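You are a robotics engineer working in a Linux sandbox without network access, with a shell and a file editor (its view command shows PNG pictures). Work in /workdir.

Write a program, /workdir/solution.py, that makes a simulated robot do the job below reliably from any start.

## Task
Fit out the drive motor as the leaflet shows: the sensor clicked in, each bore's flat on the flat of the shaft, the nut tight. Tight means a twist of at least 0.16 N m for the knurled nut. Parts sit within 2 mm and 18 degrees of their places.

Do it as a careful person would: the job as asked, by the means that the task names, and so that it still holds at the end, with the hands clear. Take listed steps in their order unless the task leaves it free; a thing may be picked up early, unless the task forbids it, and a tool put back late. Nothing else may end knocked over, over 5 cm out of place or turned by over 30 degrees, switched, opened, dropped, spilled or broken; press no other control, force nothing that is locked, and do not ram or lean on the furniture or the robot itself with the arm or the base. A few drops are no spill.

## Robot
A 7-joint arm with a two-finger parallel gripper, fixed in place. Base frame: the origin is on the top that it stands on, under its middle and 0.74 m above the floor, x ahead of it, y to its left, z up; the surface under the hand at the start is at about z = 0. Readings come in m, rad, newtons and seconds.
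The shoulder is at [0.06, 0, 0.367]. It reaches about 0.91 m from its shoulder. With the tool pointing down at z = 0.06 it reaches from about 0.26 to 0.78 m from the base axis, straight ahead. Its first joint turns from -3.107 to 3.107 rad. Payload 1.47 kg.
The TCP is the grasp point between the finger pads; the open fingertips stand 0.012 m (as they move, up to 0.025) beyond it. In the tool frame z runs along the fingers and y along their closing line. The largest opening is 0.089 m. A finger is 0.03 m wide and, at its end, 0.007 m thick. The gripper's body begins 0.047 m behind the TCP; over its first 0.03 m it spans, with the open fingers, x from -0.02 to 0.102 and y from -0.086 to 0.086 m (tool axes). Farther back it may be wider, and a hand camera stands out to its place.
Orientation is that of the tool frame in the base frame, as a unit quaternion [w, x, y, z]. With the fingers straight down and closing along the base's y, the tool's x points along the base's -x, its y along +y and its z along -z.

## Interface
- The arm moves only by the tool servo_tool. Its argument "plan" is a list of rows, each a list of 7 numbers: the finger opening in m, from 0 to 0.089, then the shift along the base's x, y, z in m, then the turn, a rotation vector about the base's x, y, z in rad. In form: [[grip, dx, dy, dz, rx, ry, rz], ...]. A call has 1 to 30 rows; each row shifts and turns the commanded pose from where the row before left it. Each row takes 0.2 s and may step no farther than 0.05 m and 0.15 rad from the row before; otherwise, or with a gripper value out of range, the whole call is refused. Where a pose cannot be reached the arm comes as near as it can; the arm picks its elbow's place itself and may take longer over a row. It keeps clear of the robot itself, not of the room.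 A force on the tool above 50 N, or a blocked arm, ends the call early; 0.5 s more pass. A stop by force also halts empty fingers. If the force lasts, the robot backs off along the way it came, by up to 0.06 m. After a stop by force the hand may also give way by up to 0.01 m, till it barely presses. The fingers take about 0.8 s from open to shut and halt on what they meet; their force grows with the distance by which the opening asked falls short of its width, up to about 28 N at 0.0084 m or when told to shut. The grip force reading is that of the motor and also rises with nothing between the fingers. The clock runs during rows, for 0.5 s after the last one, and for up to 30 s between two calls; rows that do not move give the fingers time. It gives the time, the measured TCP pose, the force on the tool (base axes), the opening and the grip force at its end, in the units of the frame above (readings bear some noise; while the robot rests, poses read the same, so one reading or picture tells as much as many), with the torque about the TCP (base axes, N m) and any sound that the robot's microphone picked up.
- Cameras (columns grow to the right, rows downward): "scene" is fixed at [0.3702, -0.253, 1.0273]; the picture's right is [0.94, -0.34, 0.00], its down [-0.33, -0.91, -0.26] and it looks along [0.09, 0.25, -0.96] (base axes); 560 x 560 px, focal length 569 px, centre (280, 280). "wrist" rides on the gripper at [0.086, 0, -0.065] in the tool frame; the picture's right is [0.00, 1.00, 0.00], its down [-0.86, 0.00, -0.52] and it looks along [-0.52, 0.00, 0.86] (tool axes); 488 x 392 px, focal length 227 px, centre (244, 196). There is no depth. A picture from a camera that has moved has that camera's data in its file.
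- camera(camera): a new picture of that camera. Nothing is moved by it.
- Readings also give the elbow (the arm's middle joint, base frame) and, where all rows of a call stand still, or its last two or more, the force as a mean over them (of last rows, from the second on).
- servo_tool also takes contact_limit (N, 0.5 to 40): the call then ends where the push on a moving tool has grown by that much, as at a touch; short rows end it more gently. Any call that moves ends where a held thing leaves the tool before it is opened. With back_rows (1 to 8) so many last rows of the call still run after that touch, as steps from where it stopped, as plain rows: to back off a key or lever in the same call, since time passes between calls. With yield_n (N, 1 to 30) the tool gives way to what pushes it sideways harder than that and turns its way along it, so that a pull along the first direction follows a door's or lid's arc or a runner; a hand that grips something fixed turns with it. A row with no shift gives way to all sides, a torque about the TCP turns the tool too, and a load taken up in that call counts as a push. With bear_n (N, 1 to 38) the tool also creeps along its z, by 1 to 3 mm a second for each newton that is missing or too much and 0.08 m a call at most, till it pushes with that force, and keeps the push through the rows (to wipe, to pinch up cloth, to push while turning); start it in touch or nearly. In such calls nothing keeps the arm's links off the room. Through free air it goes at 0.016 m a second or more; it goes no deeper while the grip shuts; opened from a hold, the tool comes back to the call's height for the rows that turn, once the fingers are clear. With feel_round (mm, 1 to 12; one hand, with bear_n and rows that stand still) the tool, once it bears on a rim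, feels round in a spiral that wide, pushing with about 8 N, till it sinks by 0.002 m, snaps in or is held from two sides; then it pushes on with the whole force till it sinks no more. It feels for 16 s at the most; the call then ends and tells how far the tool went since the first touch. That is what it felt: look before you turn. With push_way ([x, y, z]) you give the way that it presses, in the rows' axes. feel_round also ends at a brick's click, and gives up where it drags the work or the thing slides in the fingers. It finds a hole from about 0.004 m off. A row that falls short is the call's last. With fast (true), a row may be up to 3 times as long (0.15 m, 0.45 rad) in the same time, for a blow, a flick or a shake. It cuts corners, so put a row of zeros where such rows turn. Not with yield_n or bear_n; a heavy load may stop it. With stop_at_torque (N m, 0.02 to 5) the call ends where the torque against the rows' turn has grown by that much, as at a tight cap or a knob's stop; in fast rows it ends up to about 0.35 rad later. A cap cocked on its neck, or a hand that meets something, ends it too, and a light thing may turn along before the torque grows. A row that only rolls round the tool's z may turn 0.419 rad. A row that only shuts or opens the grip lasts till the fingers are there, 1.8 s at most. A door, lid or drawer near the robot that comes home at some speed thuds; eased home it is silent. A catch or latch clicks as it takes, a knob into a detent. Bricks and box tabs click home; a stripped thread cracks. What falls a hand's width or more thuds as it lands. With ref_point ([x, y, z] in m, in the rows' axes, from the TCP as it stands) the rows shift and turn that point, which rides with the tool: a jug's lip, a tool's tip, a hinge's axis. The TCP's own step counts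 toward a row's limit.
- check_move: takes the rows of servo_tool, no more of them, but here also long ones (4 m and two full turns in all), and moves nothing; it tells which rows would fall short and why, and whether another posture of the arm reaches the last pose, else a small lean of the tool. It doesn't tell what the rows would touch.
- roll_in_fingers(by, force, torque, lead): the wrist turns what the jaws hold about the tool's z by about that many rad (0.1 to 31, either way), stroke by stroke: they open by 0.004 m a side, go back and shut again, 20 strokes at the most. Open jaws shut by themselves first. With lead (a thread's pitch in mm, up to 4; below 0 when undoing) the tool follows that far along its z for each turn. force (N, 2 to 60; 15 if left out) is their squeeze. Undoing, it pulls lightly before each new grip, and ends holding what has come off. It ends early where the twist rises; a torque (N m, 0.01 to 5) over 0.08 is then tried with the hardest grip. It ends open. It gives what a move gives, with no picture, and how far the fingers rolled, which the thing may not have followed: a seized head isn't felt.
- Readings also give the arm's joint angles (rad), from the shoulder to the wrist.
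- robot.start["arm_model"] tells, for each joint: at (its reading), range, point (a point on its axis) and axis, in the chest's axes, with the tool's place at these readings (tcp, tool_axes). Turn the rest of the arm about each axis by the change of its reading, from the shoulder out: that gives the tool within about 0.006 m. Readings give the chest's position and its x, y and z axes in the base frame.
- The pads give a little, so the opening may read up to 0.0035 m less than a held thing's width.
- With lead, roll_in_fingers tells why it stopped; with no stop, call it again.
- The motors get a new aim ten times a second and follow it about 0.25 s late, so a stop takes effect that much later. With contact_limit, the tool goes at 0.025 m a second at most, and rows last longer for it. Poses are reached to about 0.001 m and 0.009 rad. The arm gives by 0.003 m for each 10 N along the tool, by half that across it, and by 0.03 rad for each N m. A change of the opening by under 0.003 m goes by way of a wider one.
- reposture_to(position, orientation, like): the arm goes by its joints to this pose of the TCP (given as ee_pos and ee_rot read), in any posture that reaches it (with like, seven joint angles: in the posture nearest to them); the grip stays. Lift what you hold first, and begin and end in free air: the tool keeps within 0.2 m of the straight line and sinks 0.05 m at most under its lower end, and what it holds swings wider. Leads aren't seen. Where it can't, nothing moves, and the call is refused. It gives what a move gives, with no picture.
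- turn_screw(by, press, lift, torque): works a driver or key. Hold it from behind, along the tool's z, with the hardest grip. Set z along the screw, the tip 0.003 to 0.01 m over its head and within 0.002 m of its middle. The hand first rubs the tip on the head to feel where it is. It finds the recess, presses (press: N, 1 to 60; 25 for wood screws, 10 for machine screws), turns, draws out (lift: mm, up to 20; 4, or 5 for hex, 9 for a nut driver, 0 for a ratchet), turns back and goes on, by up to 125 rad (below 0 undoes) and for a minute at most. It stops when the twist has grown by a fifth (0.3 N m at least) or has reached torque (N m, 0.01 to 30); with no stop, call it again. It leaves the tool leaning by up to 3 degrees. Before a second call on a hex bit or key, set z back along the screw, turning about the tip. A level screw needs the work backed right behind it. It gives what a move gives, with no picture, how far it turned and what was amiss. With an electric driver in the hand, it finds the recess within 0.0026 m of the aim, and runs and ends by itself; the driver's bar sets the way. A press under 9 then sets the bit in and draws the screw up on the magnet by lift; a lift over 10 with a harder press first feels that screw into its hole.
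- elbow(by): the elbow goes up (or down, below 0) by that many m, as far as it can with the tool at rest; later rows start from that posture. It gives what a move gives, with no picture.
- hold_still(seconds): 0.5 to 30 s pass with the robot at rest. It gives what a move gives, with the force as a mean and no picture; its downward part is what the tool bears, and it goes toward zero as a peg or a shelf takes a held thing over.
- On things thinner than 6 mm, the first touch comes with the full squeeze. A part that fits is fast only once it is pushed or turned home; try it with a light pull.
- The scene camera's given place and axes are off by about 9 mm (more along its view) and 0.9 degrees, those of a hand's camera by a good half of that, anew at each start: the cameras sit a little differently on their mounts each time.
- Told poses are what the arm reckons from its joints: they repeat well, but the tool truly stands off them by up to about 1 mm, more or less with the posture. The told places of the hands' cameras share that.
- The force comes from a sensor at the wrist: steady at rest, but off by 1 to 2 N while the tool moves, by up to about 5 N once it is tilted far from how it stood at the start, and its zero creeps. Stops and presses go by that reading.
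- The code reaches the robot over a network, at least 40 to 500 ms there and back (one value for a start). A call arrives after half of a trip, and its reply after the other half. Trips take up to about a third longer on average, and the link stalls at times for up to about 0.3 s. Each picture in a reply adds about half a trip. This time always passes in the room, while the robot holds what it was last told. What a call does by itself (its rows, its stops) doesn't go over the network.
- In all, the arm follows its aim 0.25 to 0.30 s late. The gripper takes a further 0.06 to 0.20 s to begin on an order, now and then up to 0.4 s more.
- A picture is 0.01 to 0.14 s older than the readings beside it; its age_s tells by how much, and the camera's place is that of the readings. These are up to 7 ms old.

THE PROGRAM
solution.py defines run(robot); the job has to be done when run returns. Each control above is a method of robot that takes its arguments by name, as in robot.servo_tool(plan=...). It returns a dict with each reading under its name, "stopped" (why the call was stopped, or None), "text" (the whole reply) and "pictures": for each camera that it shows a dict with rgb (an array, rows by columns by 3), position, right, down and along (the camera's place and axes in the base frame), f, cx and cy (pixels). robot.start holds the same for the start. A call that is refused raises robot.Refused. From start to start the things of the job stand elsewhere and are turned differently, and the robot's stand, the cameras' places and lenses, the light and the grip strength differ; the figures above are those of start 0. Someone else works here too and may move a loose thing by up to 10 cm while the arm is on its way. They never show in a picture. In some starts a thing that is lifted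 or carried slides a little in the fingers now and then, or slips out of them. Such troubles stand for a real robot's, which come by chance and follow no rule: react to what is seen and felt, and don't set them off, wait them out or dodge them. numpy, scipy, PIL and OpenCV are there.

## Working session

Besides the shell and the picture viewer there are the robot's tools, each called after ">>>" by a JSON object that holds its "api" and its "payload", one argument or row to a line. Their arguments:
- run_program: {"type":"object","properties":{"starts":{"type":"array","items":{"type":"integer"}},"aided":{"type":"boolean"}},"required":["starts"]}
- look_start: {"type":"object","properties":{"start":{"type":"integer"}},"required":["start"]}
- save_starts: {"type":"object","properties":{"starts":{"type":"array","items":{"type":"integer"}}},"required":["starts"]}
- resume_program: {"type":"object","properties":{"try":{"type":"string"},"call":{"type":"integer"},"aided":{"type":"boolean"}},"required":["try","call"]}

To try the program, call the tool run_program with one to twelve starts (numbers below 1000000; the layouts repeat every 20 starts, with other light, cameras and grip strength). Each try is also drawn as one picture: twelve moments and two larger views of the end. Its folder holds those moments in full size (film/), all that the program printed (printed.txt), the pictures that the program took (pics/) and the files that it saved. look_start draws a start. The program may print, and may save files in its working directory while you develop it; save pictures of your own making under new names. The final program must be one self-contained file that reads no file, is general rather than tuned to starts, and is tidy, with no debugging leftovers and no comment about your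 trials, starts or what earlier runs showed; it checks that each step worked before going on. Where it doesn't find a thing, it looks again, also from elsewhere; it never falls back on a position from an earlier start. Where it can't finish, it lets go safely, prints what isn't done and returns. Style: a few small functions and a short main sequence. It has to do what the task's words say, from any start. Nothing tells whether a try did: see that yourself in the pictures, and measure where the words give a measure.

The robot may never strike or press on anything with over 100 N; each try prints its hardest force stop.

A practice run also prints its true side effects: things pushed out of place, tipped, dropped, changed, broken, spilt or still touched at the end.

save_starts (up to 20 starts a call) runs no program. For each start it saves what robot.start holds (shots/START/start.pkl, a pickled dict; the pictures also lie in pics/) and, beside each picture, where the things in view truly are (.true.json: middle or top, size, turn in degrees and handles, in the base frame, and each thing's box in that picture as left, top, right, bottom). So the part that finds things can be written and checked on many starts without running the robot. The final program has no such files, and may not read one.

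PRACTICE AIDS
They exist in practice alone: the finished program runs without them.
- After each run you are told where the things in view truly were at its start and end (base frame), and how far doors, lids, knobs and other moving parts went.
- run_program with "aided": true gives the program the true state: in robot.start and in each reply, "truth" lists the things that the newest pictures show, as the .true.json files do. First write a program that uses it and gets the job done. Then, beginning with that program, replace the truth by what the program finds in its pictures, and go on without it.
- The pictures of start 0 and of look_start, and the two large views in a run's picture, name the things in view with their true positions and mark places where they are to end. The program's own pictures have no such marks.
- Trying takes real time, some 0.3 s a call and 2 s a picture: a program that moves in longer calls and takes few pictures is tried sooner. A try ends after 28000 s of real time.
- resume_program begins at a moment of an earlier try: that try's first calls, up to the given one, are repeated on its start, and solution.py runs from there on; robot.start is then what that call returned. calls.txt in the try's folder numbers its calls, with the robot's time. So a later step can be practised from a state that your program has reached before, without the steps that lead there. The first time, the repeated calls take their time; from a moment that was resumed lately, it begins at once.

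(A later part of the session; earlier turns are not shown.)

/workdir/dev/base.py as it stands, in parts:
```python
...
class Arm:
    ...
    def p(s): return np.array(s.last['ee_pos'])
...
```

```bash
cd /workdir; cat > dev/p1_vision.py <<'EOF'
import cv2
import numpy as np
from scipy.optimize import least_squares
from scipy.spatial.transform import Rotation

UP = np.array([0.0, 0.0, 1.0])
SHOULDER = np.array([0.06, 0.0, 0.367])
PLATE_HALF, PLATE_Z = 0.070, 0.007
FACE_R, FACE_Z = 0.041, 0.085
SOCKET_X, SOCKET_HALF, SOCKET_Z = 0.031, (0.0082, 0.0102), 0.094
STUD_R, SHAFT_Z, STUD_Z = 0.0039, 0.172, 0.194
CELL = 0.002


def rot(vector):
    return Rotation.from_rotvec(vector).as_matrix()


def wrap(angle):
    return (angle + np.pi) % (2 * np.pi) - np.pi


def heading(angle):
    return np.stack([np.cos(angle), np.sin(angle), 0 * angle], -1)


def grid(centre, half, step, z=0.0):
    ticks = np.arange(-round(half / step), round(half / step) + 1) * step
    x, y = np.meshgrid(centre[0] + ticks, centre[1] + ticks, indexing="ij")
    return np.stack([x, y, np.full_like(x, z)], -1)


class View:
    """A picture and its camera; mount corrects the told camera pose (turn, shift)."""

    def __init__(self, picture, mount=np.zeros(6)):
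        self.picture = picture
        self.rgb = np.asarray(picture["rgb"], np.float32)
        self.set_mount(mount)

    def set_mount(self, mount):
        told = np.array([self.picture[k] for k in ("right", "down", "along")], float).T
        self.axes = told @ rot(mount[:3])
        self.eye = np.asarray(self.picture["position"], float) + told @ mount[3:]

    def project(self, points):
        local = (points - self.eye) @ self.axes
        scale = self.picture["f"] / np.maximum(local[..., 2:], 1e-3)
        return local[..., :2] * scale + [self.picture["cx"] - 0.5, self.picture["cy"] - 0.5]

    def read(self, pixels, image=None):
        """Colours at the pixels; NaN outside the picture."""
        shape = pixels.shape[:-1]
        where = np.clip(pixels, -9, 9999).reshape(-1, shape[-1], 2).astype(np.float32)
        found = cv2.remap(self.rgb if image is None else image, where, None, cv2.INTER_CUBIC,
                          borderMode=cv2.BORDER_CONSTANT, borderValue=(np.nan,) * 4)
        return found.reshape(*shape, -1)

    def colours(self, points):
        return self.read(self.project(points))


def table_colour(view):
    """The median colour of the warm-toned top, which serves as white balance."""
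    seen = view.colours(grid([0.35, 0.0], 0.7, 0.01)).reshape(-1, 3)
    warm = seen[(seen[:, 0] > 1.15 * seen[:, 2]) & (seen[:, 1] > 1.1 * seen[:, 2]) & (seen[:, 1] > 60)]
    return np.median(warm, 0) if len(warm) > 20 else np.nanmedian(seen, 0)


def tones(colours, table):
    """Log brightness, blueness and redness, all relative to the table."""
    r, g, b = np.moveaxis(np.log((np.maximum(colours, 0) + 4) / (table + 4)), -1, 0)
    return np.stack([(r + g + b) / 3, b - (r + g) / 2, r - g], -1)


def spot_motor(view):
    """Best place for a pale disc over a dark green plate, and how well it matches (0 to 1)."""
    table, step = table_colour(view), 0.004
    floor = grid([0.3, 0.0], 0.8, step, PLATE_Z)
    light, blue, red = np.moveaxis(tones(view.colours(floor), table), -1, 0)
    green = (light < -0.3) & (blue > 0.1) & (red < -0.2)
    light, blue, red = np.moveaxis(tones(view.colours(floor + UP * (FACE_Z - PLATE_Z)), table), -1, 0)
    pale = (light > -0.25) & (blue > 0.15) & (abs(red + 0.12) < 0.15)
    radius = np.linalg.norm(grid([0, 0], 0.072, step), axis=-1)

    def share(mask, ring):
        return cv2.filter2D(mask.astype(np.float32), -1, ring.astype(np.float32) / ring.sum())

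    score = share(green, (radius > 0.05) & (radius < 0.068)) * share(pale, radius < 0.038)
    best = np.unravel_index(score.argmax(), score.shape)
    return floor[best] * [1, 1, 0], float(score[best])
EOF
cat > /tmp/t1.py <<'EOF'
exec(open('dev/p1_vision.py').read())
import pickle,time
for s in range(40):
    d=pickle.load(open(f'shots/{s}/start.pkl','rb'))
    out=[]
    for c in ('scene','wrist'):
        v=View(d['pictures'][c]); p,sc=spot_motor(v); out.append(f'{p[0]:.3f} {p[1]:.3f} {sc:.2f} {table_colour(v).round()}')
    print(s,*out)
EOF
time python3 /tmp/t1.py
```

```text
0 0.512 -0.108 0.12 [146. 132. 102.] 0.492 -0.092 0.29 [182. 165. 128.]
1 0.468 -0.044 0.61 [110. 102.  81.] 0.448 -0.064 0.51 [150. 138. 108.]
2 0.392 -0.156 0.51 [137. 123.  97.] 0.392 -0.132 0.31 [138. 124.  98.]
3 0.288 -0.312 0.38 [146. 134. 105.] 0.772 0.548 0.19 [132. 127. 100.]
4 0.468 -0.064 0.32 [153. 140. 115.] 0.464 -0.056 0.45 [149. 139. 119.]
5 0.416 0.288 0.60 [137. 131. 111.] 0.416 0.280 0.53 [128. 123. 105.]
6 0.456 -0.132 0.28 [163. 144. 118.] 0.460 -0.128 0.34 [178. 170. 144.]
7 0.388 0.280 0.29 [132. 120.  96.] 0.380 0.280 0.43 [137. 126. 100.]
8 0.512 -0.096 0.54 [139. 138. 115.] 0.488 -0.100 0.47 [137. 127. 102.]
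9 0.416 -0.056 0.14 [123. 112.  88.] 0.428 -0.024 0.42 [161. 149. 115.]
10 0.492 -0.176 0.09 [159. 140. 108.] 0.620 -0.252 0.00 [186. 167. 138.]
11 0.184 0.492 0.41 [131. 123.  97.] 1.072 -0.080 0.02 [153. 141. 110.]
12 0.436 -0.080 0.37 [140. 126. 102.] 0.464 -0.064 0.48 [150. 141. 114.]
13 0.508 -0.092 0.62 [124. 121. 101.] 0.488 -0.100 0.43 [122. 119. 102.]
14 0.288 0.384 0.34 [142. 131. 105.] 1.060 -0.048 0.14 [118. 111.  89.]
15 0.420 -0.112 0.16 [157. 138. 109.] 0.420 -0.100 0.37 [134. 125. 104.]
16 0.436 -0.020 0.46 [154. 143. 121.] 0.432 -0.028 0.23 [150. 140. 117.]
17 0.408 -0.160 0.52 [144. 131. 105.] 0.428 -0.172 0.34 [125. 115.  91.]
18 0.416 -0.104 0.25 [141. 115.  88.] 0.428 -0.100 0.41 [111. 103.  84.]
19 0.460 -0.064 0.43 [134. 127. 106.] 0.456 -0.064 0.31 [137. 128. 102.]
20 0.488 -0.072 0.39 [139. 134. 111.] 0.496 -0.104 0.41 [133. 121.  97.]
21 0.448 -0.064 0.43 [140. 127. 101.] 0.460 -0.064 0.29 [161. 144. 113.]
22 0.400 -0.128 0.55 [151. 137. 110.] 0.416 -0.112 0.02 [153. 139. 115.]
23 0.776 0.552 0.14 [153. 133. 106.] 0.272 -0.316 0.34 [126. 115.  92.]
24 0.456 -0.052 0.22 [139. 129. 104.] 0.456 -0.064 0.40 [131. 122.  98.]
25 0.416 0.300 0.58 [127. 117.  95.] 0.420 0.272 0.50 [115. 104.  86.]
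26 0.460 -0.132 0.55 [131. 117.  94.] 0.556 -0.112 0.06 [134. 125. 103.]
27 0.352 0.296 0.19 [176. 159. 132.] 0.380 0.284 0.32 [190. 177. 150.]
28 0.496 -0.116 0.25 [121. 108.  87.] 0.492 -0.096 0.27 [152. 133. 103.]
29 0.428 -0.024 0.30 [128. 115.  90.] 0.436 -0.032 0.24 [128. 116.  89.]
30 0.464 -0.208 0.54 [132. 122.  98.] 0.460 -0.208 0.38 [142. 129. 105.]
31 0.176 0.500 0.38 [141. 132. 110.] 0.172 0.496 0.03 [143. 131. 107.]
32 0.464 -0.068 0.22 [149. 141. 114.] 0.448 -0.064 0.18 [167. 150. 119.]
33 0.512 -0.108 0.23 [164. 151. 120.] 0.488 -0.096 0.36 [146. 133. 107.]
34 0.280 0.376 0.44 [161. 154. 127.] 0.928 0.208 0.11 [162. 153. 123.]
35 0.416 -0.096 0.31 [156. 138. 108.] 0.432 -0.104 0.05 [151. 133. 104.]
36 0.456 -0.020 0.26 [148. 149. 127.] 0.424 -0.028 0.32 [158. 155. 133.]
37 0.432 -0.172 0.32 [145. 137. 113.] 0.428 -0.168 0.37 [131. 119.  96.]
38 0.424 -0.112 0.54 [140. 130. 103.] 0.424 -0.100 0.46 [121. 110.  85.]
39 0.432 -0.064 0.19 [147. 131. 100.] 0.456 -0.064 0.21 [146. 134. 101.]
real	0m3.187s
user	0m2.892s
sys	0m0.673s
```

```bash
cd /workdir; cat > /tmp/t2.py <<'EOF'
exec(open('dev/p1_vision.py').read())
import pickle
np.set_printoptions(precision=2,suppress=True,linewidth=200)
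for s in range(0,40):
    d=pickle.load(open(f'shots/{s}/start.pkl','rb'))
    for c in ('scene','wrist'):
        v=View(d['pictures'][c]); p,sc=spot_motor(v); t=table_colour(v)
        if sc<0.2 or s%3: continue
        a=np.linspace(0,6.28,60)
        pl=tones(v.colours(p+0.06*heading(a)+UP*0.007),t); f=tones(v.colours(p+0.02*heading(a)+UP*0.085),t)
        pl=pl[pl[:,0]<-0.3]
        print(s,c,np.percentile(pl,[20,50,80],axis=0).T.ravel(),np.nanpercentile(f,[30,50,70],axis=0).T.ravel())
EOF
python3 /tmp/t2.py
```

```text
0 wrist [-0.74 -0.62 -0.56  0.23  0.25  0.26 -0.21 -0.2  -0.18] [-0.01  0.05  0.08  0.21  0.21  0.22 -0.08 -0.08 -0.08]
3 scene [-0.92 -0.6  -0.46  0.24  0.26  0.27 -0.21 -0.2  -0.19] [ 0.22  0.28  0.33  0.25  0.25  0.26 -0.1  -0.1  -0.1 ]
6 scene [-1.11 -0.66 -0.59  0.19  0.23  0.26 -0.22 -0.19 -0.15] [ 0.04  0.09  0.15  0.21  0.22  0.22 -0.09 -0.08 -0.08]
6 wrist [-0.78 -0.62 -0.58  0.23  0.25  0.26 -0.21 -0.2  -0.19] [-0.01  0.04  0.06  0.21  0.21  0.22 -0.08 -0.08 -0.08]
9 wrist [-0.75 -0.66 -0.59  0.23  0.25  0.26 -0.21 -0.2  -0.18] [ 0.02  0.1   0.13  0.23  0.23  0.24 -0.09 -0.09 -0.08]
12 scene [-0.9  -0.6  -0.53  0.22  0.25  0.27 -0.22 -0.2  -0.17] [ 0.04  0.13  0.16  0.23  0.23  0.24 -0.1  -0.09 -0.09]
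12 wrist [-0.79 -0.6  -0.53  0.25  0.26  0.27 -0.22 -0.21 -0.2 ] [-0.03  0.02  0.03  0.22  0.22  0.23 -0.1  -0.09 -0.09]
15 wrist [-0.96 -0.59 -0.53  0.22  0.26  0.27 -0.22 -0.2  -0.18] [ 0.04  0.1   0.13  0.23  0.23  0.23 -0.09 -0.09 -0.08]
18 scene [-1.08 -0.63 -0.55  0.15  0.21  0.22 -0.21 -0.2  -0.16] [ 0.02  0.1   0.16  0.19  0.2   0.21 -0.09 -0.09 -0.08]
18 wrist [-0.77 -0.46 -0.4   0.25  0.26  0.27 -0.22 -0.21 -0.2 ] [ 0.12  0.22  0.27  0.24  0.24  0.25 -0.1  -0.09 -0.09]
21 scene [-0.79 -0.62 -0.59  0.23  0.25  0.26 -0.22 -0.2  -0.19] [ 0.1   0.15  0.18  0.23  0.24  0.24 -0.09 -0.09 -0.08]
21 wrist [-0.62 -0.56 -0.51  0.24  0.25  0.27 -0.21 -0.19 -0.18] [ 0.07  0.11  0.16  0.23  0.24  0.24 -0.09 -0.09 -0.08]
24 scene [-1.28 -0.58 -0.43  0.23  0.26  0.27 -0.21 -0.19 -0.18] [ 0.19  0.32  0.37  0.25  0.25  0.25 -0.09 -0.09 -0.09]
24 wrist [-0.74 -0.52 -0.47  0.23  0.25  0.27 -0.22 -0.21 -0.19] [ 0.08  0.14  0.16  0.23  0.23  0.24 -0.1  -0.09 -0.09]
27 wrist [-0.76 -0.68 -0.65  0.22  0.23  0.24 -0.22 -0.21 -0.19] [-0.12 -0.04 -0.03  0.19  0.19  0.2  -0.08 -0.08 -0.08]
30 scene [-0.78 -0.64 -0.54  0.24  0.26  0.27 -0.23 -0.22 -0.2 ] [ 0.03  0.1   0.14  0.23  0.23  0.24 -0.1  -0.09 -0.09]
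30 wrist [-0.87 -0.55 -0.5   0.23  0.26  0.27 -0.22 -0.21 -0.19] [ 0.05  0.1   0.14  0.23  0.23  0.24 -0.1  -0.09 -0.09]
33 scene [-0.87 -0.63 -0.53  0.23  0.25  0.26 -0.2  -0.19 -0.18] [ 0.09  0.16  0.19  0.23  0.23  0.24 -0.08 -0.08 -0.08]
33 wrist [-0.88 -0.66 -0.54  0.22  0.25  0.26 -0.22 -0.2  -0.15] [ 0.04  0.06  0.1   0.21  0.21  0.22 -0.08 -0.07 -0.07]
36 scene [-0.87 -0.79 -0.73  0.23  0.25  0.27 -0.23 -0.21 -0.2 ] [ 0.02  0.11  0.13  0.2   0.22  0.23 -0.09 -0.08 -0.08]
36 wrist [-0.77 -0.54 -0.45  0.25  0.26  0.26 -0.21 -0.2  -0.19] [ 0.08  0.16  0.2   0.22  0.22  0.23 -0.09 -0.08 -0.08]
39 wrist [-0.99 -0.65 -0.6   0.16  0.22  0.23 -0.21 -0.19 -0.16] [-0.01  0.04  0.07  0.2   0.2   0.21 -0.08 -0.08 -0.07]
```

```bash
cd /workdir; sed -i 's/(red < -0.2)/(red < -0.15)/; s/(blue > 0.15) \& (abs(red + 0.12) < 0.15)/(blue > 0.13) \& (abs(red + 0.09) < 0.07)/' dev/p1_vision.py
python3 - <<'EOF'
s=open('/workdir/dev/p1_vision.py').read()
s=s.replace('''        return self.read(self.project(points))

''','''        return self.read(self.project(points))

    def trace(self, outline):
        """Pixels of an outline and the unit normals to it."""
        pixels = self.project(outline)
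        run = pixels[..., 1, :] - pixels[..., 0, :]
        run /= np.linalg.norm(run, axis=-1, keepdims=True) + 1e-12
        return pixels[..., 0, :], run[..., ::-1] * [1, -1]

    def contrast(self, outline):
        """How clearly the picture shows an edge at each point of an outline (0 to 1)."""
        pixels, normals = self.trace(outline)
        step = self.read(pixels + normals, self.logs) - self.read(pixels - normals, self.logs)
        return np.nan_to_num(np.tanh(np.linalg.norm(step, axis=-1) / 0.35))

    def edges(self, outline, reach):
        """The strongest edge within reach of each outline point: pixel, normal, whether there is one."""
        pixels, normals = self.trace(outline)
        ticks = np.arange(-reach - 1, reach + 1.1, 0.25)
        profile = self.read(pixels[:, None] + normals[:, None] * ticks[:, None])
        slope = np.nan_to_num(np.linalg.norm(profile[:, 6:] - profile[:, :-6], axis=-1))
        peak = slope.argmax(1)
        inner, rows = np.clip(peak, 1, slope.shape[1] - 2), np.arange(len(peak))
        left, top, right = (slope[rows, inner + k] for k in (-1, 0, 1))
        offset = ticks[inner + 3] + 0.125 * (left - right) / np.minimum(left + right - 2 * top, -1e-3)
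        found = (peak == inner) & (top > 4 + 0.08 * np.nan_to_num(profile).mean((1, 2)))
        return pixels + normals * offset[:, None], normals, found


def ring(radius, z, count=40):
    """An outline is an array of points, each paired with a close neighbour along the edge."""
    angles = np.linspace(0, 2 * np.pi, count, endpoint=False)[:, None] + [0, 1e-3]
    return radius * heading(angles) + UP * z


def line(start, end, count=8):
    shares = np.linspace(0.15, 0.85, count)[:, None, None] + np.array([[0], [1e-3]])
    return np.asarray(start) * (1 - shares) + np.asarray(end) * shares


def box_outline(centre_x, half, low, high, eye):
    """The silhouette of an upright box."""
    corners = np.array([[1, -1, 0], [1, 1, 0], [-1, 1, 0], [-1, -1, 0]]) * [*half, 0] + [centre_x, 0, 0]
    faces = [np.cross(corners[i] - corners[i - 1], UP) @ (eye - corners[i]) > 0 for i in range(4)]
    lines = []
    for i, corner in enumerate(corners):
        level = UP * (low if faces[i] else high)
        lines.append(line(corners[i - 1] + level, corner + level))
        if faces[i] != faces[(i + 1) % 4]:
            lines.append(line(corner + UP * low, corner + UP * high))
    return np.vstack(lines)


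def placed(outline, pose):
    """pose: x, y, z, yaw and, if given, tilts about the base's x and y."""
    tilt = rot([*pose[4:6], 0]) if len(pose) > 4 else np.eye(3)
    return outline @ (tilt @ rot(UP * pose[3])).T + pose[:3]


def seen_from(view, pose):
    """The camera's place in a thing's own frame."""
    return (view.eye - pose[:3]) @ rot(UP * pose[3])


def snap(views, outlines, pose, spread, reaches, mount=None):
    """Fit a pose (and with mount, the camera's mount too) so that outlines lie on the pictures' edges.

    spread is the doubt in each number. Returns them fitted, and the share of points on an edge.
    """
    prior = values = np.r_[pose, [] if mount is None else mount]
    size = len(pose)

    def misses(values):
        if mount is not None:
            for view in views:
                view.set_mount(values[size:])
        return np.concatenate([((view.project(placed(outline[:, 0], values[:size])) - pixels) * normals).sum(1)[found]
                               for view, outline, (pixels, normals, found) in zip(views, outlines, edges)])

    def cost(steps):
        return np.r_[np.arcsinh(misses(prior + steps * spread) / 0.3), steps]

    for reach in reaches:
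        edges = [view.edges(placed(outline, values[:size]), reach) for view, outline in zip(views, outlines)]
        values = prior + spread * least_squares(cost, (values - prior) / spread, loss="soft_l1", f_scale=2).x
        good = (abs(misses(values)) < 0.7).sum()
    return values, good / sum(map(len, outlines))

''',1).replace('''        self.set_mount(mount)

''','''        self.logs = np.log(self.rgb + 12)
        self.set_mount(mount)

''',1)
s+='''

def motor_outline(eye):
    side = np.arctan2(eye[1], eye[0]) + np.array([1, -1]) * np.arccos(STUD_R / np.hypot(*eye[:2]))
    stud = [line(p + UP * SHAFT_Z, p + UP * STUD_Z, 14) for p in STUD_R * heading(side)]
    plate = box_outline(0, (PLATE_HALF, PLATE_HALF), 0.001, PLATE_Z, eye)
    outline = np.vstack([plate[abs(plate[:, 0, 2] - plate[:, 1, 2]) < 1e-9], ring(FACE_R, FACE_Z, 48),
                         box_outline(SOCKET_X, SOCKET_HALF, FACE_Z, SOCKET_Z, eye)])
    for radius, levels in ((FACE_R + 0.002, np.arange(0.01, FACE_Z, 0.005)), (0.008, np.arange(0.1, STUD_Z, 0.005))):
        for z in levels:
            points = outline[:, 0]
            passing = points + (eye - points) * (z - points[:, 2:]) / (eye[2] - points[:, 2:])
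            outline = outline[(points[:, 2] > z) | (np.hypot(passing[:, 0], passing[:, 1]) > radius)]
    return np.vstack([outline, *stud, ring(0.003, STUD_Z, 12)])


def fit_motor(views, guess):
    """Motor pose, camera mount and quality of fit, from views taken all round the shaft."""
    centres = []
    for view in views:
        shifts = grid(guess, 0.024, 0.001).reshape(-1, 3)
        centres.append(shifts[view.contrast(ring(FACE_R, FACE_Z) + shifts[:, None, None]).mean(1).argmax()])
    marks = [view.project(centre + UP * FACE_Z) for view, centre in zip(views, centres)]

    def misses(values):
        for view in views:
            view.set_mount(values[2:])
        seen = [view.project(np.r_[values[:2], FACE_Z]) for view in views]
        return np.r_[np.ravel(seen) - np.ravel(marks), values[2:] / MOUNT_SPREAD]

    values = least_squares(misses, np.r_[np.mean(centres, 0)[:2], np.zeros(6)], loss="soft_l1", x_scale=0.001).x

    def support(yaw):
        pose = np.r_[values[:2], 0, yaw]
        rim = box_outline(SOCKET_X, np.subtract(SOCKET_HALF, 0.001), SOCKET_Z, SOCKET_Z, np.array([SOCKET_X, 0, 1]))
        return sum(view.contrast(placed(motor_outline(seen_from(view, pose)), pose)).mean()
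                   - 0.3 * np.nanmean(view.read(view.project(placed(rim[:, 0], pose)), view.logs)) for view in views)

    pose = np.r_[values[:2], 0, max(np.radians(np.arange(0, 360, 2)), key=support)]
    outlines = [motor_outline(seen_from(view, pose)) for view in views]
    spread = np.r_[0.01, 0.01, 1e-4, 0.1, MOUNT_SPREAD]
    values, quality = snap(views, outlines, pose, spread, (4, 3, 2, 1.5), values[2:])
    return values[:4], values[4:], quality
'''
s=s.replace("CELL = 0.002\n","CELL = 0.002\nMOUNT_SPREAD = np.array([0.008] * 3 + [0.004] * 3)\n")
open('/workdir/dev/p1_vision.py','w').write(s)
EOF
cat > dev/p2_hand.py <<'EOF'


OPEN = 0.089
TIP = 0.025
TRAVEL_Z = 0.27
MAX_ROLL = 2.8


def bearing(point):
    return np.arctan2(point[1] - SHOULDER[1], point[0] - SHOULDER[0])


def tool_axes(yaw, lean=0.0):
    """Fingers down with the camera on the side of yaw; lean tips the fingers toward that side."""
    return rot(UP * yaw) @ rot([0, -lean, 0]) @ np.diag([1.0, -1.0, -1.0])


class Hand:
    """Moves the tool by absolute poses and keeps the last reply."""

    def __init__(self, robot):
        self.robot, self.reply, self.opening, self.mount = robot, robot.start, OPEN, np.zeros(6)
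        self.take_measured()

    @property
    def position(self):
        return np.array(self.reply["ee_pos"])

    def take_measured(self):
        self.aim = self.position
        self.axes = Rotation.from_quat(np.roll(self.reply["ee_rot"], -1)).as_matrix()
        self.yaw = np.arctan2(self.axes[0, 1], -self.axes[1, 1]) * 1.0
        self.lean = np.arcsin(self.axes[2, 0])

    def rows(self, position, yaw, lean, step):
        """Rows to a pose; the hand turns the way that keeps the last joint in its range."""
        turn = wrap(yaw - self.yaw)
        roll = np.clip(self.reply["joint angles"][6], -3, 3) + wrap(bearing(position) - bearing(self.aim)) - turn
        turn += 2 * np.pi * np.sign(roll) * (abs(roll) > 3.3)
        shift = position - self.aim
        count = int(np.ceil(max(np.linalg.norm(shift) / step, np.hypot(turn, lean - self.lean) / 0.13, 1)))
        stages = [self.axes] + [tool_axes(self.yaw + turn * k, self.lean + (lean - self.lean) * k)
                                for k in np.arange(1, count + 1) / count]
        return [[float(v) for v in (self.opening, *shift / count, *Rotation.from_matrix(b @ a.T).as_rotvec())]
                for a, b in zip(stages, stages[1:])]

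    def go(self, position=None, yaw=None, lean=None, opening=None, step=0.04, rest=0, **options):
        """Move in a straight line, then rest for some rows. True if nothing stopped it."""
        position = self.aim if position is None else np.array(position, float)
        yaw, lean = self.yaw if yaw is None else yaw, self.lean if lean is None else lean
        self.opening = self.opening if opening is None else opening
        plan = self.rows(position, yaw, lean, step) + [[self.opening] + [0.0] * 6] * rest
        for first in range(0, len(plan), 30):
            self.reply = self.robot.servo_tool(plan=plan[first:first + 30], **options)
            if self.reply["stopped"] or "out of reach" in self.reply["text"]:
                if "on the row's line" in self.reply["text"] and np.allclose(position[:2], self.aim[:2]):
                    self.aim = np.r_[self.aim[:2], self.position[2]]
                else:
                    self.take_measured()
                return False
        self.aim, self.yaw, self.lean, self.axes = position, yaw, lean, tool_axes(yaw, lean)
        return True

    def rise(self, z=TRAVEL_Z):
        return self.go([*self.aim[:2], max(z, self.aim[2])])

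    def swing(self, position, yaw):
        """Go through free air to an upright pose with the elbow up."""
        like = [bearing(position), 0, 0, 2.0, 0, 1.1, wrap(bearing(position) - yaw)]
        try:
            self.reply = self.robot.reposture_to(
                position=[float(v) for v in position], like=[float(v) for v in like],
                orientation=np.roll(Rotation.from_matrix(tool_axes(yaw)).as_quat(), 1).tolist())
        except self.robot.Refused:
            return self.go(position, yaw, 0.0)
        self.aim, self.yaw, self.lean, self.axes = np.array(position, float), yaw, 0.0, tool_axes(yaw)
        if self.reply["stopped"]:
            self.take_measured()
        return not self.reply["stopped"]

    def look(self, camera="wrist"):
        picture = self.robot.camera(camera=camera)["pictures"][camera]
        return View(picture, self.mount if camera == "wrist" else np.zeros(6))


def find_motor(hand):
    """Find the motor and, by looking at it from all sides, the hand camera's true mount."""
    hand.rise(0.40)
    views = [hand.look("scene"), hand.look()]
    for way in (0.0, -0.8, 0.8, -0.4, 0.4, None):
        guess, score = max(map(spot_motor, views), key=lambda spot: spot[1])
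        log('spot', guess, score)
        if score > 0.25 and 0.2 < np.linalg.norm(guess[:2] - SHOULDER[:2]) < 0.65:
            hand.swing(guess + UP * 0.36, bearing(guess))
            hand.go(rest=1)
            guess, score = spot_motor(hand.look())
            log('spot2', guess, score)
            if score > 0.25:
                views = []
                for roll, z in ((2.2, 0.28), (0.75, 0.225), (-0.75, 0.28), (-2.2, 0.225)):
                    hand.go(guess + UP * z, bearing(guess) + roll, rest=2)
                    views.append(hand.look())
                motor, mount, quality = fit_motor(views, guess)
                log('motor', motor, mount, quality)
                if quality > 0.5:
                    hand.mount = mount
                    return motor
                hand.rise(0.40)
        if way is not None:
            hand.swing(SHOULDER + 0.3 * heading(np.array(way)) + UP * 0.06, way + 2.6)
            views = [hand.look("scene"), hand.look()]
EOF
cat > dev/dbg.py <<'EOF'


import pickle, sys
np.set_printoptions(precision=4, suppress=True, linewidth=200)
def log(*a): print(*a)
_N=[0]
def _look(self, camera="wrist"):
    r=self.robot.camera(camera=camera); picture=r["pictures"][camera]; _N[0]+=1
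    self.truth={t['name']:t for t in r.get('truth',[])}
    tag=sys._getframe(1).f_code.co_name.strip('<>')
    pickle.dump(dict(pic=picture,mount=self.mount,truth=self.truth,tag=tag,read={k:v for k,v in self.reply.items() if k not in('pictures','text','truth')},aim=self.aim,yaw=self.yaw,lean=self.lean,part=getattr(self,'part',None)),open(f'd_{_N[0]:03d}_{camera}_{tag}.pkl','wb'))
    return View(picture, self.mount if camera == "wrist" else np.zeros(6))
Hand.look=_look
EOF
cat dev/p1_vision.py dev/p2_hand.py dev/dbg.py > solution.py; cat >> solution.py <<'EOF'
def survey(hand, motor):
    hand.go(motor[:3]+UP*0.36)
    for roll in (-2.6,-1.57,-0.52,0.52,1.57,2.6):
        yaw=bearing(motor)+roll
        hand.go(motor[:3]+UP*0.36-0.1*heading(np.array(yaw)),yaw,rest=1); hand.look()
    hand.look('scene')
def run(robot):
    hand=Hand(robot)
    log(hand.yaw,hand.lean)
    motor=find_motor(hand)
    survey(hand,motor)
    log(hand.reply['text'])
EOF
python3 - <<'EOF'
exec(open('/workdir/dev/p1_vision.py').read()); exec(open('/workdir/dev/p2_hand.py').read())
A=tool_axes(0.7,0.2); print(np.arctan2(A[0,1],-A[1,1]),np.arcsin(A[2,0]),A[:,2],A[:,0])
import pickle,glob,time
V=[View(pickle.load(open(f,'rb'))['pic']) for f in sorted(glob.glob('/workdir/runs/004_start15/d_*motor*'))][::2]
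t=time.time(); print(fit_motor(V,np.array([0.42,-0.11,0])),time.time()-t)
EOF
```

```text
0.7 0.2 [ 0.15195069  0.1279863  -0.98006658] [0.74959627 0.63137622 0.19866933]
(array([ 4.24449346e-01, -9.95364149e-02, -3.92015967e-06,  5.48954290e+00]), array([-0.01039529, -0.00153736,  0.00920949,  0.00123437,  0.00374025,
        0.00206404]), np.float64(0.8914100486223663)) 0.925081729888916
```

```bash
cd /workdir; ls; ls dev runs; cat dev/p1_vision.py
```

```text
dev
pics
runs
shots
solution.py
start0
dev:
base.py
dbg.py
geo.py
mont.py
p1_vision.py
p2_hand.py
tri.py

runs:
002_start15
003_start15
004_start15
005_start15
006_start15
007_start15
008_start15
009_start15
import cv2
import numpy as np
from scipy.optimize import least_squares
from scipy.spatial.transform import Rotation

UP = np.array([0.0, 0.0, 1.0])
SHOULDER = np.array([0.06, 0.0, 0.367])
PLATE_HALF, PLATE_Z = 0.070, 0.007
FACE_R, FACE_Z = 0.041, 0.085
SOCKET_X, SOCKET_HALF, SOCKET_Z = 0.031, (0.0082, 0.0102), 0.094
STUD_R, SHAFT_Z, STUD_Z = 0.0039, 0.172, 0.194
CELL = 0.002
MOUNT_SPREAD = np.array([0.008] * 3 + [0.004] * 3)


def rot(vector):
    return Rotation.from_rotvec(vector).as_matrix()


def wrap(angle):
    return (angle + np.pi) % (2 * np.pi) - np.pi


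def heading(angle):
    return np.stack([np.cos(angle), np.sin(angle), 0 * angle], -1)


def grid(centre, half, step, z=0.0):
    ticks = np.arange(-round(half / step), round(half / step) + 1) * step
    x, y = np.meshgrid(centre[0] + ticks, centre[1] + ticks, indexing="ij")
    return np.stack([x, y, np.full_like(x, z)], -1)


class View:
    """A picture and its camera; mount corrects the told camera pose (turn, shift)."""

    def __init__(self, picture, mount=np.zeros(6)):
        self.picture = picture
        self.rgb = np.asarray(picture["rgb"], np.float32)
        self.logs = np.log(self.rgb + 12)
        self.set_mount(mount)

    def set_mount(self, mount):
        told = np.array([self.picture[k] for k in ("right", "down", "along")], float).T
        self.axes = told @ rot(mount[:3])
        self.eye = np.asarray(self.picture["position"], float) + told @ mount[3:]

    def project(self, points):
        local = (points - self.eye) @ self.axes
        scale = self.picture["f"] / np.maximum(local[..., 2:], 1e-3)
        return local[..., :2] * scale + [self.picture["cx"] - 0.5, self.picture["cy"] - 0.5]

    def read(self, pixels, image=None):
        """Colours at the pixels; NaN outside the picture."""
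        shape = pixels.shape[:-1]
        where = np.clip(pixels, -9, 9999).reshape(-1, shape[-1], 2).astype(np.float32)
        found = cv2.remap(self.rgb if image is None else image, where, None, cv2.INTER_CUBIC,
                          borderMode=cv2.BORDER_CONSTANT, borderValue=(np.nan,) * 4)
        return found.reshape(*shape, -1)

    def colours(self, points):
        return self.read(self.project(points))

    def trace(self, outline):
        """Pixels of an outline and the unit normals to it."""
        pixels = self.project(outline)
        run = pixels[..., 1, :] - pixels[..., 0, :]
        run /= np.linalg.norm(run, axis=-1, keepdims=True) + 1e-12
        return pixels[..., 0, :], run[..., ::-1] * [1, -1]

    def contrast(self, outline):
        """How clearly the picture shows an edge at each point of an outline (0 to 1)."""
        pixels, normals = self.trace(outline)
        step = self.read(pixels + normals, self.logs) - self.read(pixels - normals, self.logs)
        return np.nan_to_num(np.tanh(np.linalg.norm(step, axis=-1) / 0.35))

    def edges(self, outline, reach):
        """The strongest edge within reach of each outline point: pixel, normal, whether there is one."""
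        pixels, normals = self.trace(outline)
        ticks = np.arange(-reach - 1, reach + 1.1, 0.25)
        profile = self.read(pixels[:, None] + normals[:, None] * ticks[:, None])
        slope = np.nan_to_num(np.linalg.norm(profile[:, 6:] - profile[:, :-6], axis=-1))
        peak = slope.argmax(1)
        inner, rows = np.clip(peak, 1, slope.shape[1] - 2), np.arange(len(peak))
        left, top, right = (slope[rows, inner + k] for k in (-1, 0, 1))
        offset = ticks[inner + 3] + 0.125 * (left - right) / np.minimum(left + right - 2 * top, -1e-3)
        found = (peak == inner) & (top > 4 + 0.08 * np.nan_to_num(profile).mean((1, 2)))
        return pixels + normals * offset[:, None], normals, found


def ring(radius, z, count=40):
    """An outline is an array of points, each paired with a close neighbour along the edge."""
    angles = np.linspace(0, 2 * np.pi, count, endpoint=False)[:, None] + [0, 1e-3]
    return radius * heading(angles) + UP * z


def line(start, end, count=8):
    shares = np.linspace(0.15, 0.85, count)[:, None, None] + np.array([[0], [1e-3]])
    return np.asarray(start) * (1 - shares) + np.asarray(end) * shares


def box_outline(centre_x, half, low, high, eye):
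    """The silhouette of an upright box."""
    corners = np.array([[1, -1, 0], [1, 1, 0], [-1, 1, 0], [-1, -1, 0]]) * [*half, 0] + [centre_x, 0, 0]
    faces = [np.cross(corners[i] - corners[i - 1], UP) @ (eye - corners[i]) > 0 for i in range(4)]
    lines = []
    for i, corner in enumerate(corners):
        level = UP * (low if faces[i] else high)
        lines.append(line(corners[i - 1] + level, corner + level))
        if faces[i] != faces[(i + 1) % 4]:
            lines.append(line(corner + UP * low, corner + UP * high))
    return np.vstack(lines)


def placed(outline, pose):
    """pose: x, y, z, yaw and, if given, tilts about the base's x and y."""
    tilt = rot([*pose[4:6], 0]) if len(pose) > 4 else np.eye(3)
    return outline @ (tilt @ rot(UP * pose[3])).T + pose[:3]


def seen_from(view, pose):
    """The camera's place in a thing's own frame."""
    return (view.eye - pose[:3]) @ rot(UP * pose[3])


def snap(views, outlines, pose, spread, reaches, mount=None):
    """Fit a pose (and with mount, the camera's mount too) so that outlines lie on the pictures' edges.

    spread is the doubt in each number. Returns them fitted, and the share of points on an edge.
    """
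    prior = values = np.r_[pose, [] if mount is None else mount]
    size = len(pose)

    def misses(values):
        if mount is not None:
            for view in views:
                view.set_mount(values[size:])
        return np.concatenate([((view.project(placed(outline[:, 0], values[:size])) - pixels) * normals).sum(1)[found]
                               for view, outline, (pixels, normals, found) in zip(views, outlines, edges)])

    def cost(steps):
        return np.r_[np.arcsinh(misses(prior + steps * spread) / 0.3), steps]

    for reach in reaches:
        edges = [view.edges(placed(outline, values[:size]), reach) for view, outline in zip(views, outlines)]
        values = prior + spread * least_squares(cost, (values - prior) / spread, loss="soft_l1", f_scale=2).x
        good = (abs(misses(values)) < 0.7).sum()
    return values, good / sum(map(len, outlines))


def table_colour(view):
    """The median colour of the warm-toned top, which serves as white balance."""
    seen = view.colours(grid([0.35, 0.0], 0.7, 0.01)).reshape(-1, 3)
    warm = seen[(seen[:, 0] > 1.15 * seen[:, 2]) & (seen[:, 1] > 1.1 * seen[:, 2]) & (seen[:, 1] > 60)]
    return np.median(warm, 0) if len(warm) > 20 else np.nanmedian(seen, 0)


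def tones(colours, table):
    """Log brightness, blueness and redness, all relative to the table."""
    r, g, b = np.moveaxis(np.log((np.maximum(colours, 0) + 4) / (table + 4)), -1, 0)
    return np.stack([(r + g + b) / 3, b - (r + g) / 2, r - g], -1)


def spot_motor(view):
    """Best place for a pale disc over a dark green plate, and how well it matches (0 to 1)."""
    table, step = table_colour(view), 0.004
    floor = grid([0.3, 0.0], 0.8, step, PLATE_Z)
    light, blue, red = np.moveaxis(tones(view.colours(floor), table), -1, 0)
    green = (light < -0.3) & (blue > 0.1) & (red < -0.15)
    light, blue, red = np.moveaxis(tones(view.colours(floor + UP * (FACE_Z - PLATE_Z)), table), -1, 0)
    pale = (light > -0.25) & (blue > 0.13) & (abs(red + 0.09) < 0.07)
    radius = np.linalg.norm(grid([0, 0], 0.072, step), axis=-1)

    def share(mask, ring):
        return cv2.filter2D(mask.astype(np.float32), -1, ring.astype(np.float32) / ring.sum())

    score = share(green, (radius > 0.05) & (radius < 0.068)) * share(pale, radius < 0.038)
    best = np.unravel_index(score.argmax(), score.shape)
    return floor[best] * [1, 1, 0], float(score[best])


def motor_outline(eye):
    side = np.arctan2(eye[1], eye[0]) + np.array([1, -1]) * np.arccos(STUD_R / np.hypot(*eye[:2]))
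    stud = [line(p + UP * SHAFT_Z, p + UP * STUD_Z, 14) for p in STUD_R * heading(side)]
    plate = box_outline(0, (PLATE_HALF, PLATE_HALF), 0.001, PLATE_Z, eye)
    outline = np.vstack([plate[abs(plate[:, 0, 2] - plate[:, 1, 2]) < 1e-9], ring(FACE_R, FACE_Z, 48),
                         box_outline(SOCKET_X, SOCKET_HALF, FACE_Z, SOCKET_Z, eye)])
    for radius, levels in ((FACE_R + 0.002, np.arange(0.01, FACE_Z, 0.005)), (0.008, np.arange(0.1, STUD_Z, 0.005))):
        for z in levels:
            points = outline[:, 0]
            passing = points + (eye - points) * (z - points[:, 2:]) / (eye[2] - points[:, 2:])
            outline = outline[(points[:, 2] > z) | (np.hypot(passing[:, 0], passing[:, 1]) > radius)]
    return np.vstack([outline, *stud, ring(0.003, STUD_Z, 12)])


def fit_motor(views, guess):
    """Motor pose, camera mount and quality of fit, from views taken all round the shaft."""
    centres = []
    for view in views:
        shifts = grid(guess, 0.024, 0.001).reshape(-1, 3)
        centres.append(shifts[view.contrast(ring(FACE_R, FACE_Z) + shifts[:, None, None]).mean(1).argmax()])
    marks = [view.project(centre + UP * FACE_Z) for view, centre in zip(views, centres)]

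    def misses(values):
        for view in views:
            view.set_mount(values[2:])
        seen = [view.project(np.r_[values[:2], FACE_Z]) for view in views]
        return np.r_[np.ravel(seen) - np.ravel(marks), values[2:] / MOUNT_SPREAD]

    values = least_squares(misses, np.r_[np.mean(centres, 0)[:2], np.zeros(6)], loss="soft_l1", x_scale=0.001).x

    def support(yaw):
        pose = np.r_[values[:2], 0, yaw]
        rim = box_outline(SOCKET_X, np.subtract(SOCKET_HALF, 0.001), SOCKET_Z, SOCKET_Z, np.array([SOCKET_X, 0, 1]))
        return sum(view.contrast(placed(motor_outline(seen_from(view, pose)), pose)).mean()
                   - 0.3 * np.nanmean(view.read(view.project(placed(rim[:, 0], pose)), view.logs)) for view in views)

    pose = np.r_[values[:2], 0, max(np.radians(np.arange(0, 360, 2)), key=support)]
    outlines = [motor_outline(seen_from(view, pose)) for view in views]
    spread = np.r_[0.01, 0.01, 1e-4, 0.1, MOUNT_SPREAD]
    values, quality = snap(views, outlines, pose, spread, (4, 3, 2, 1.5), values[2:])
    return values[:4], values[4:], quality
```

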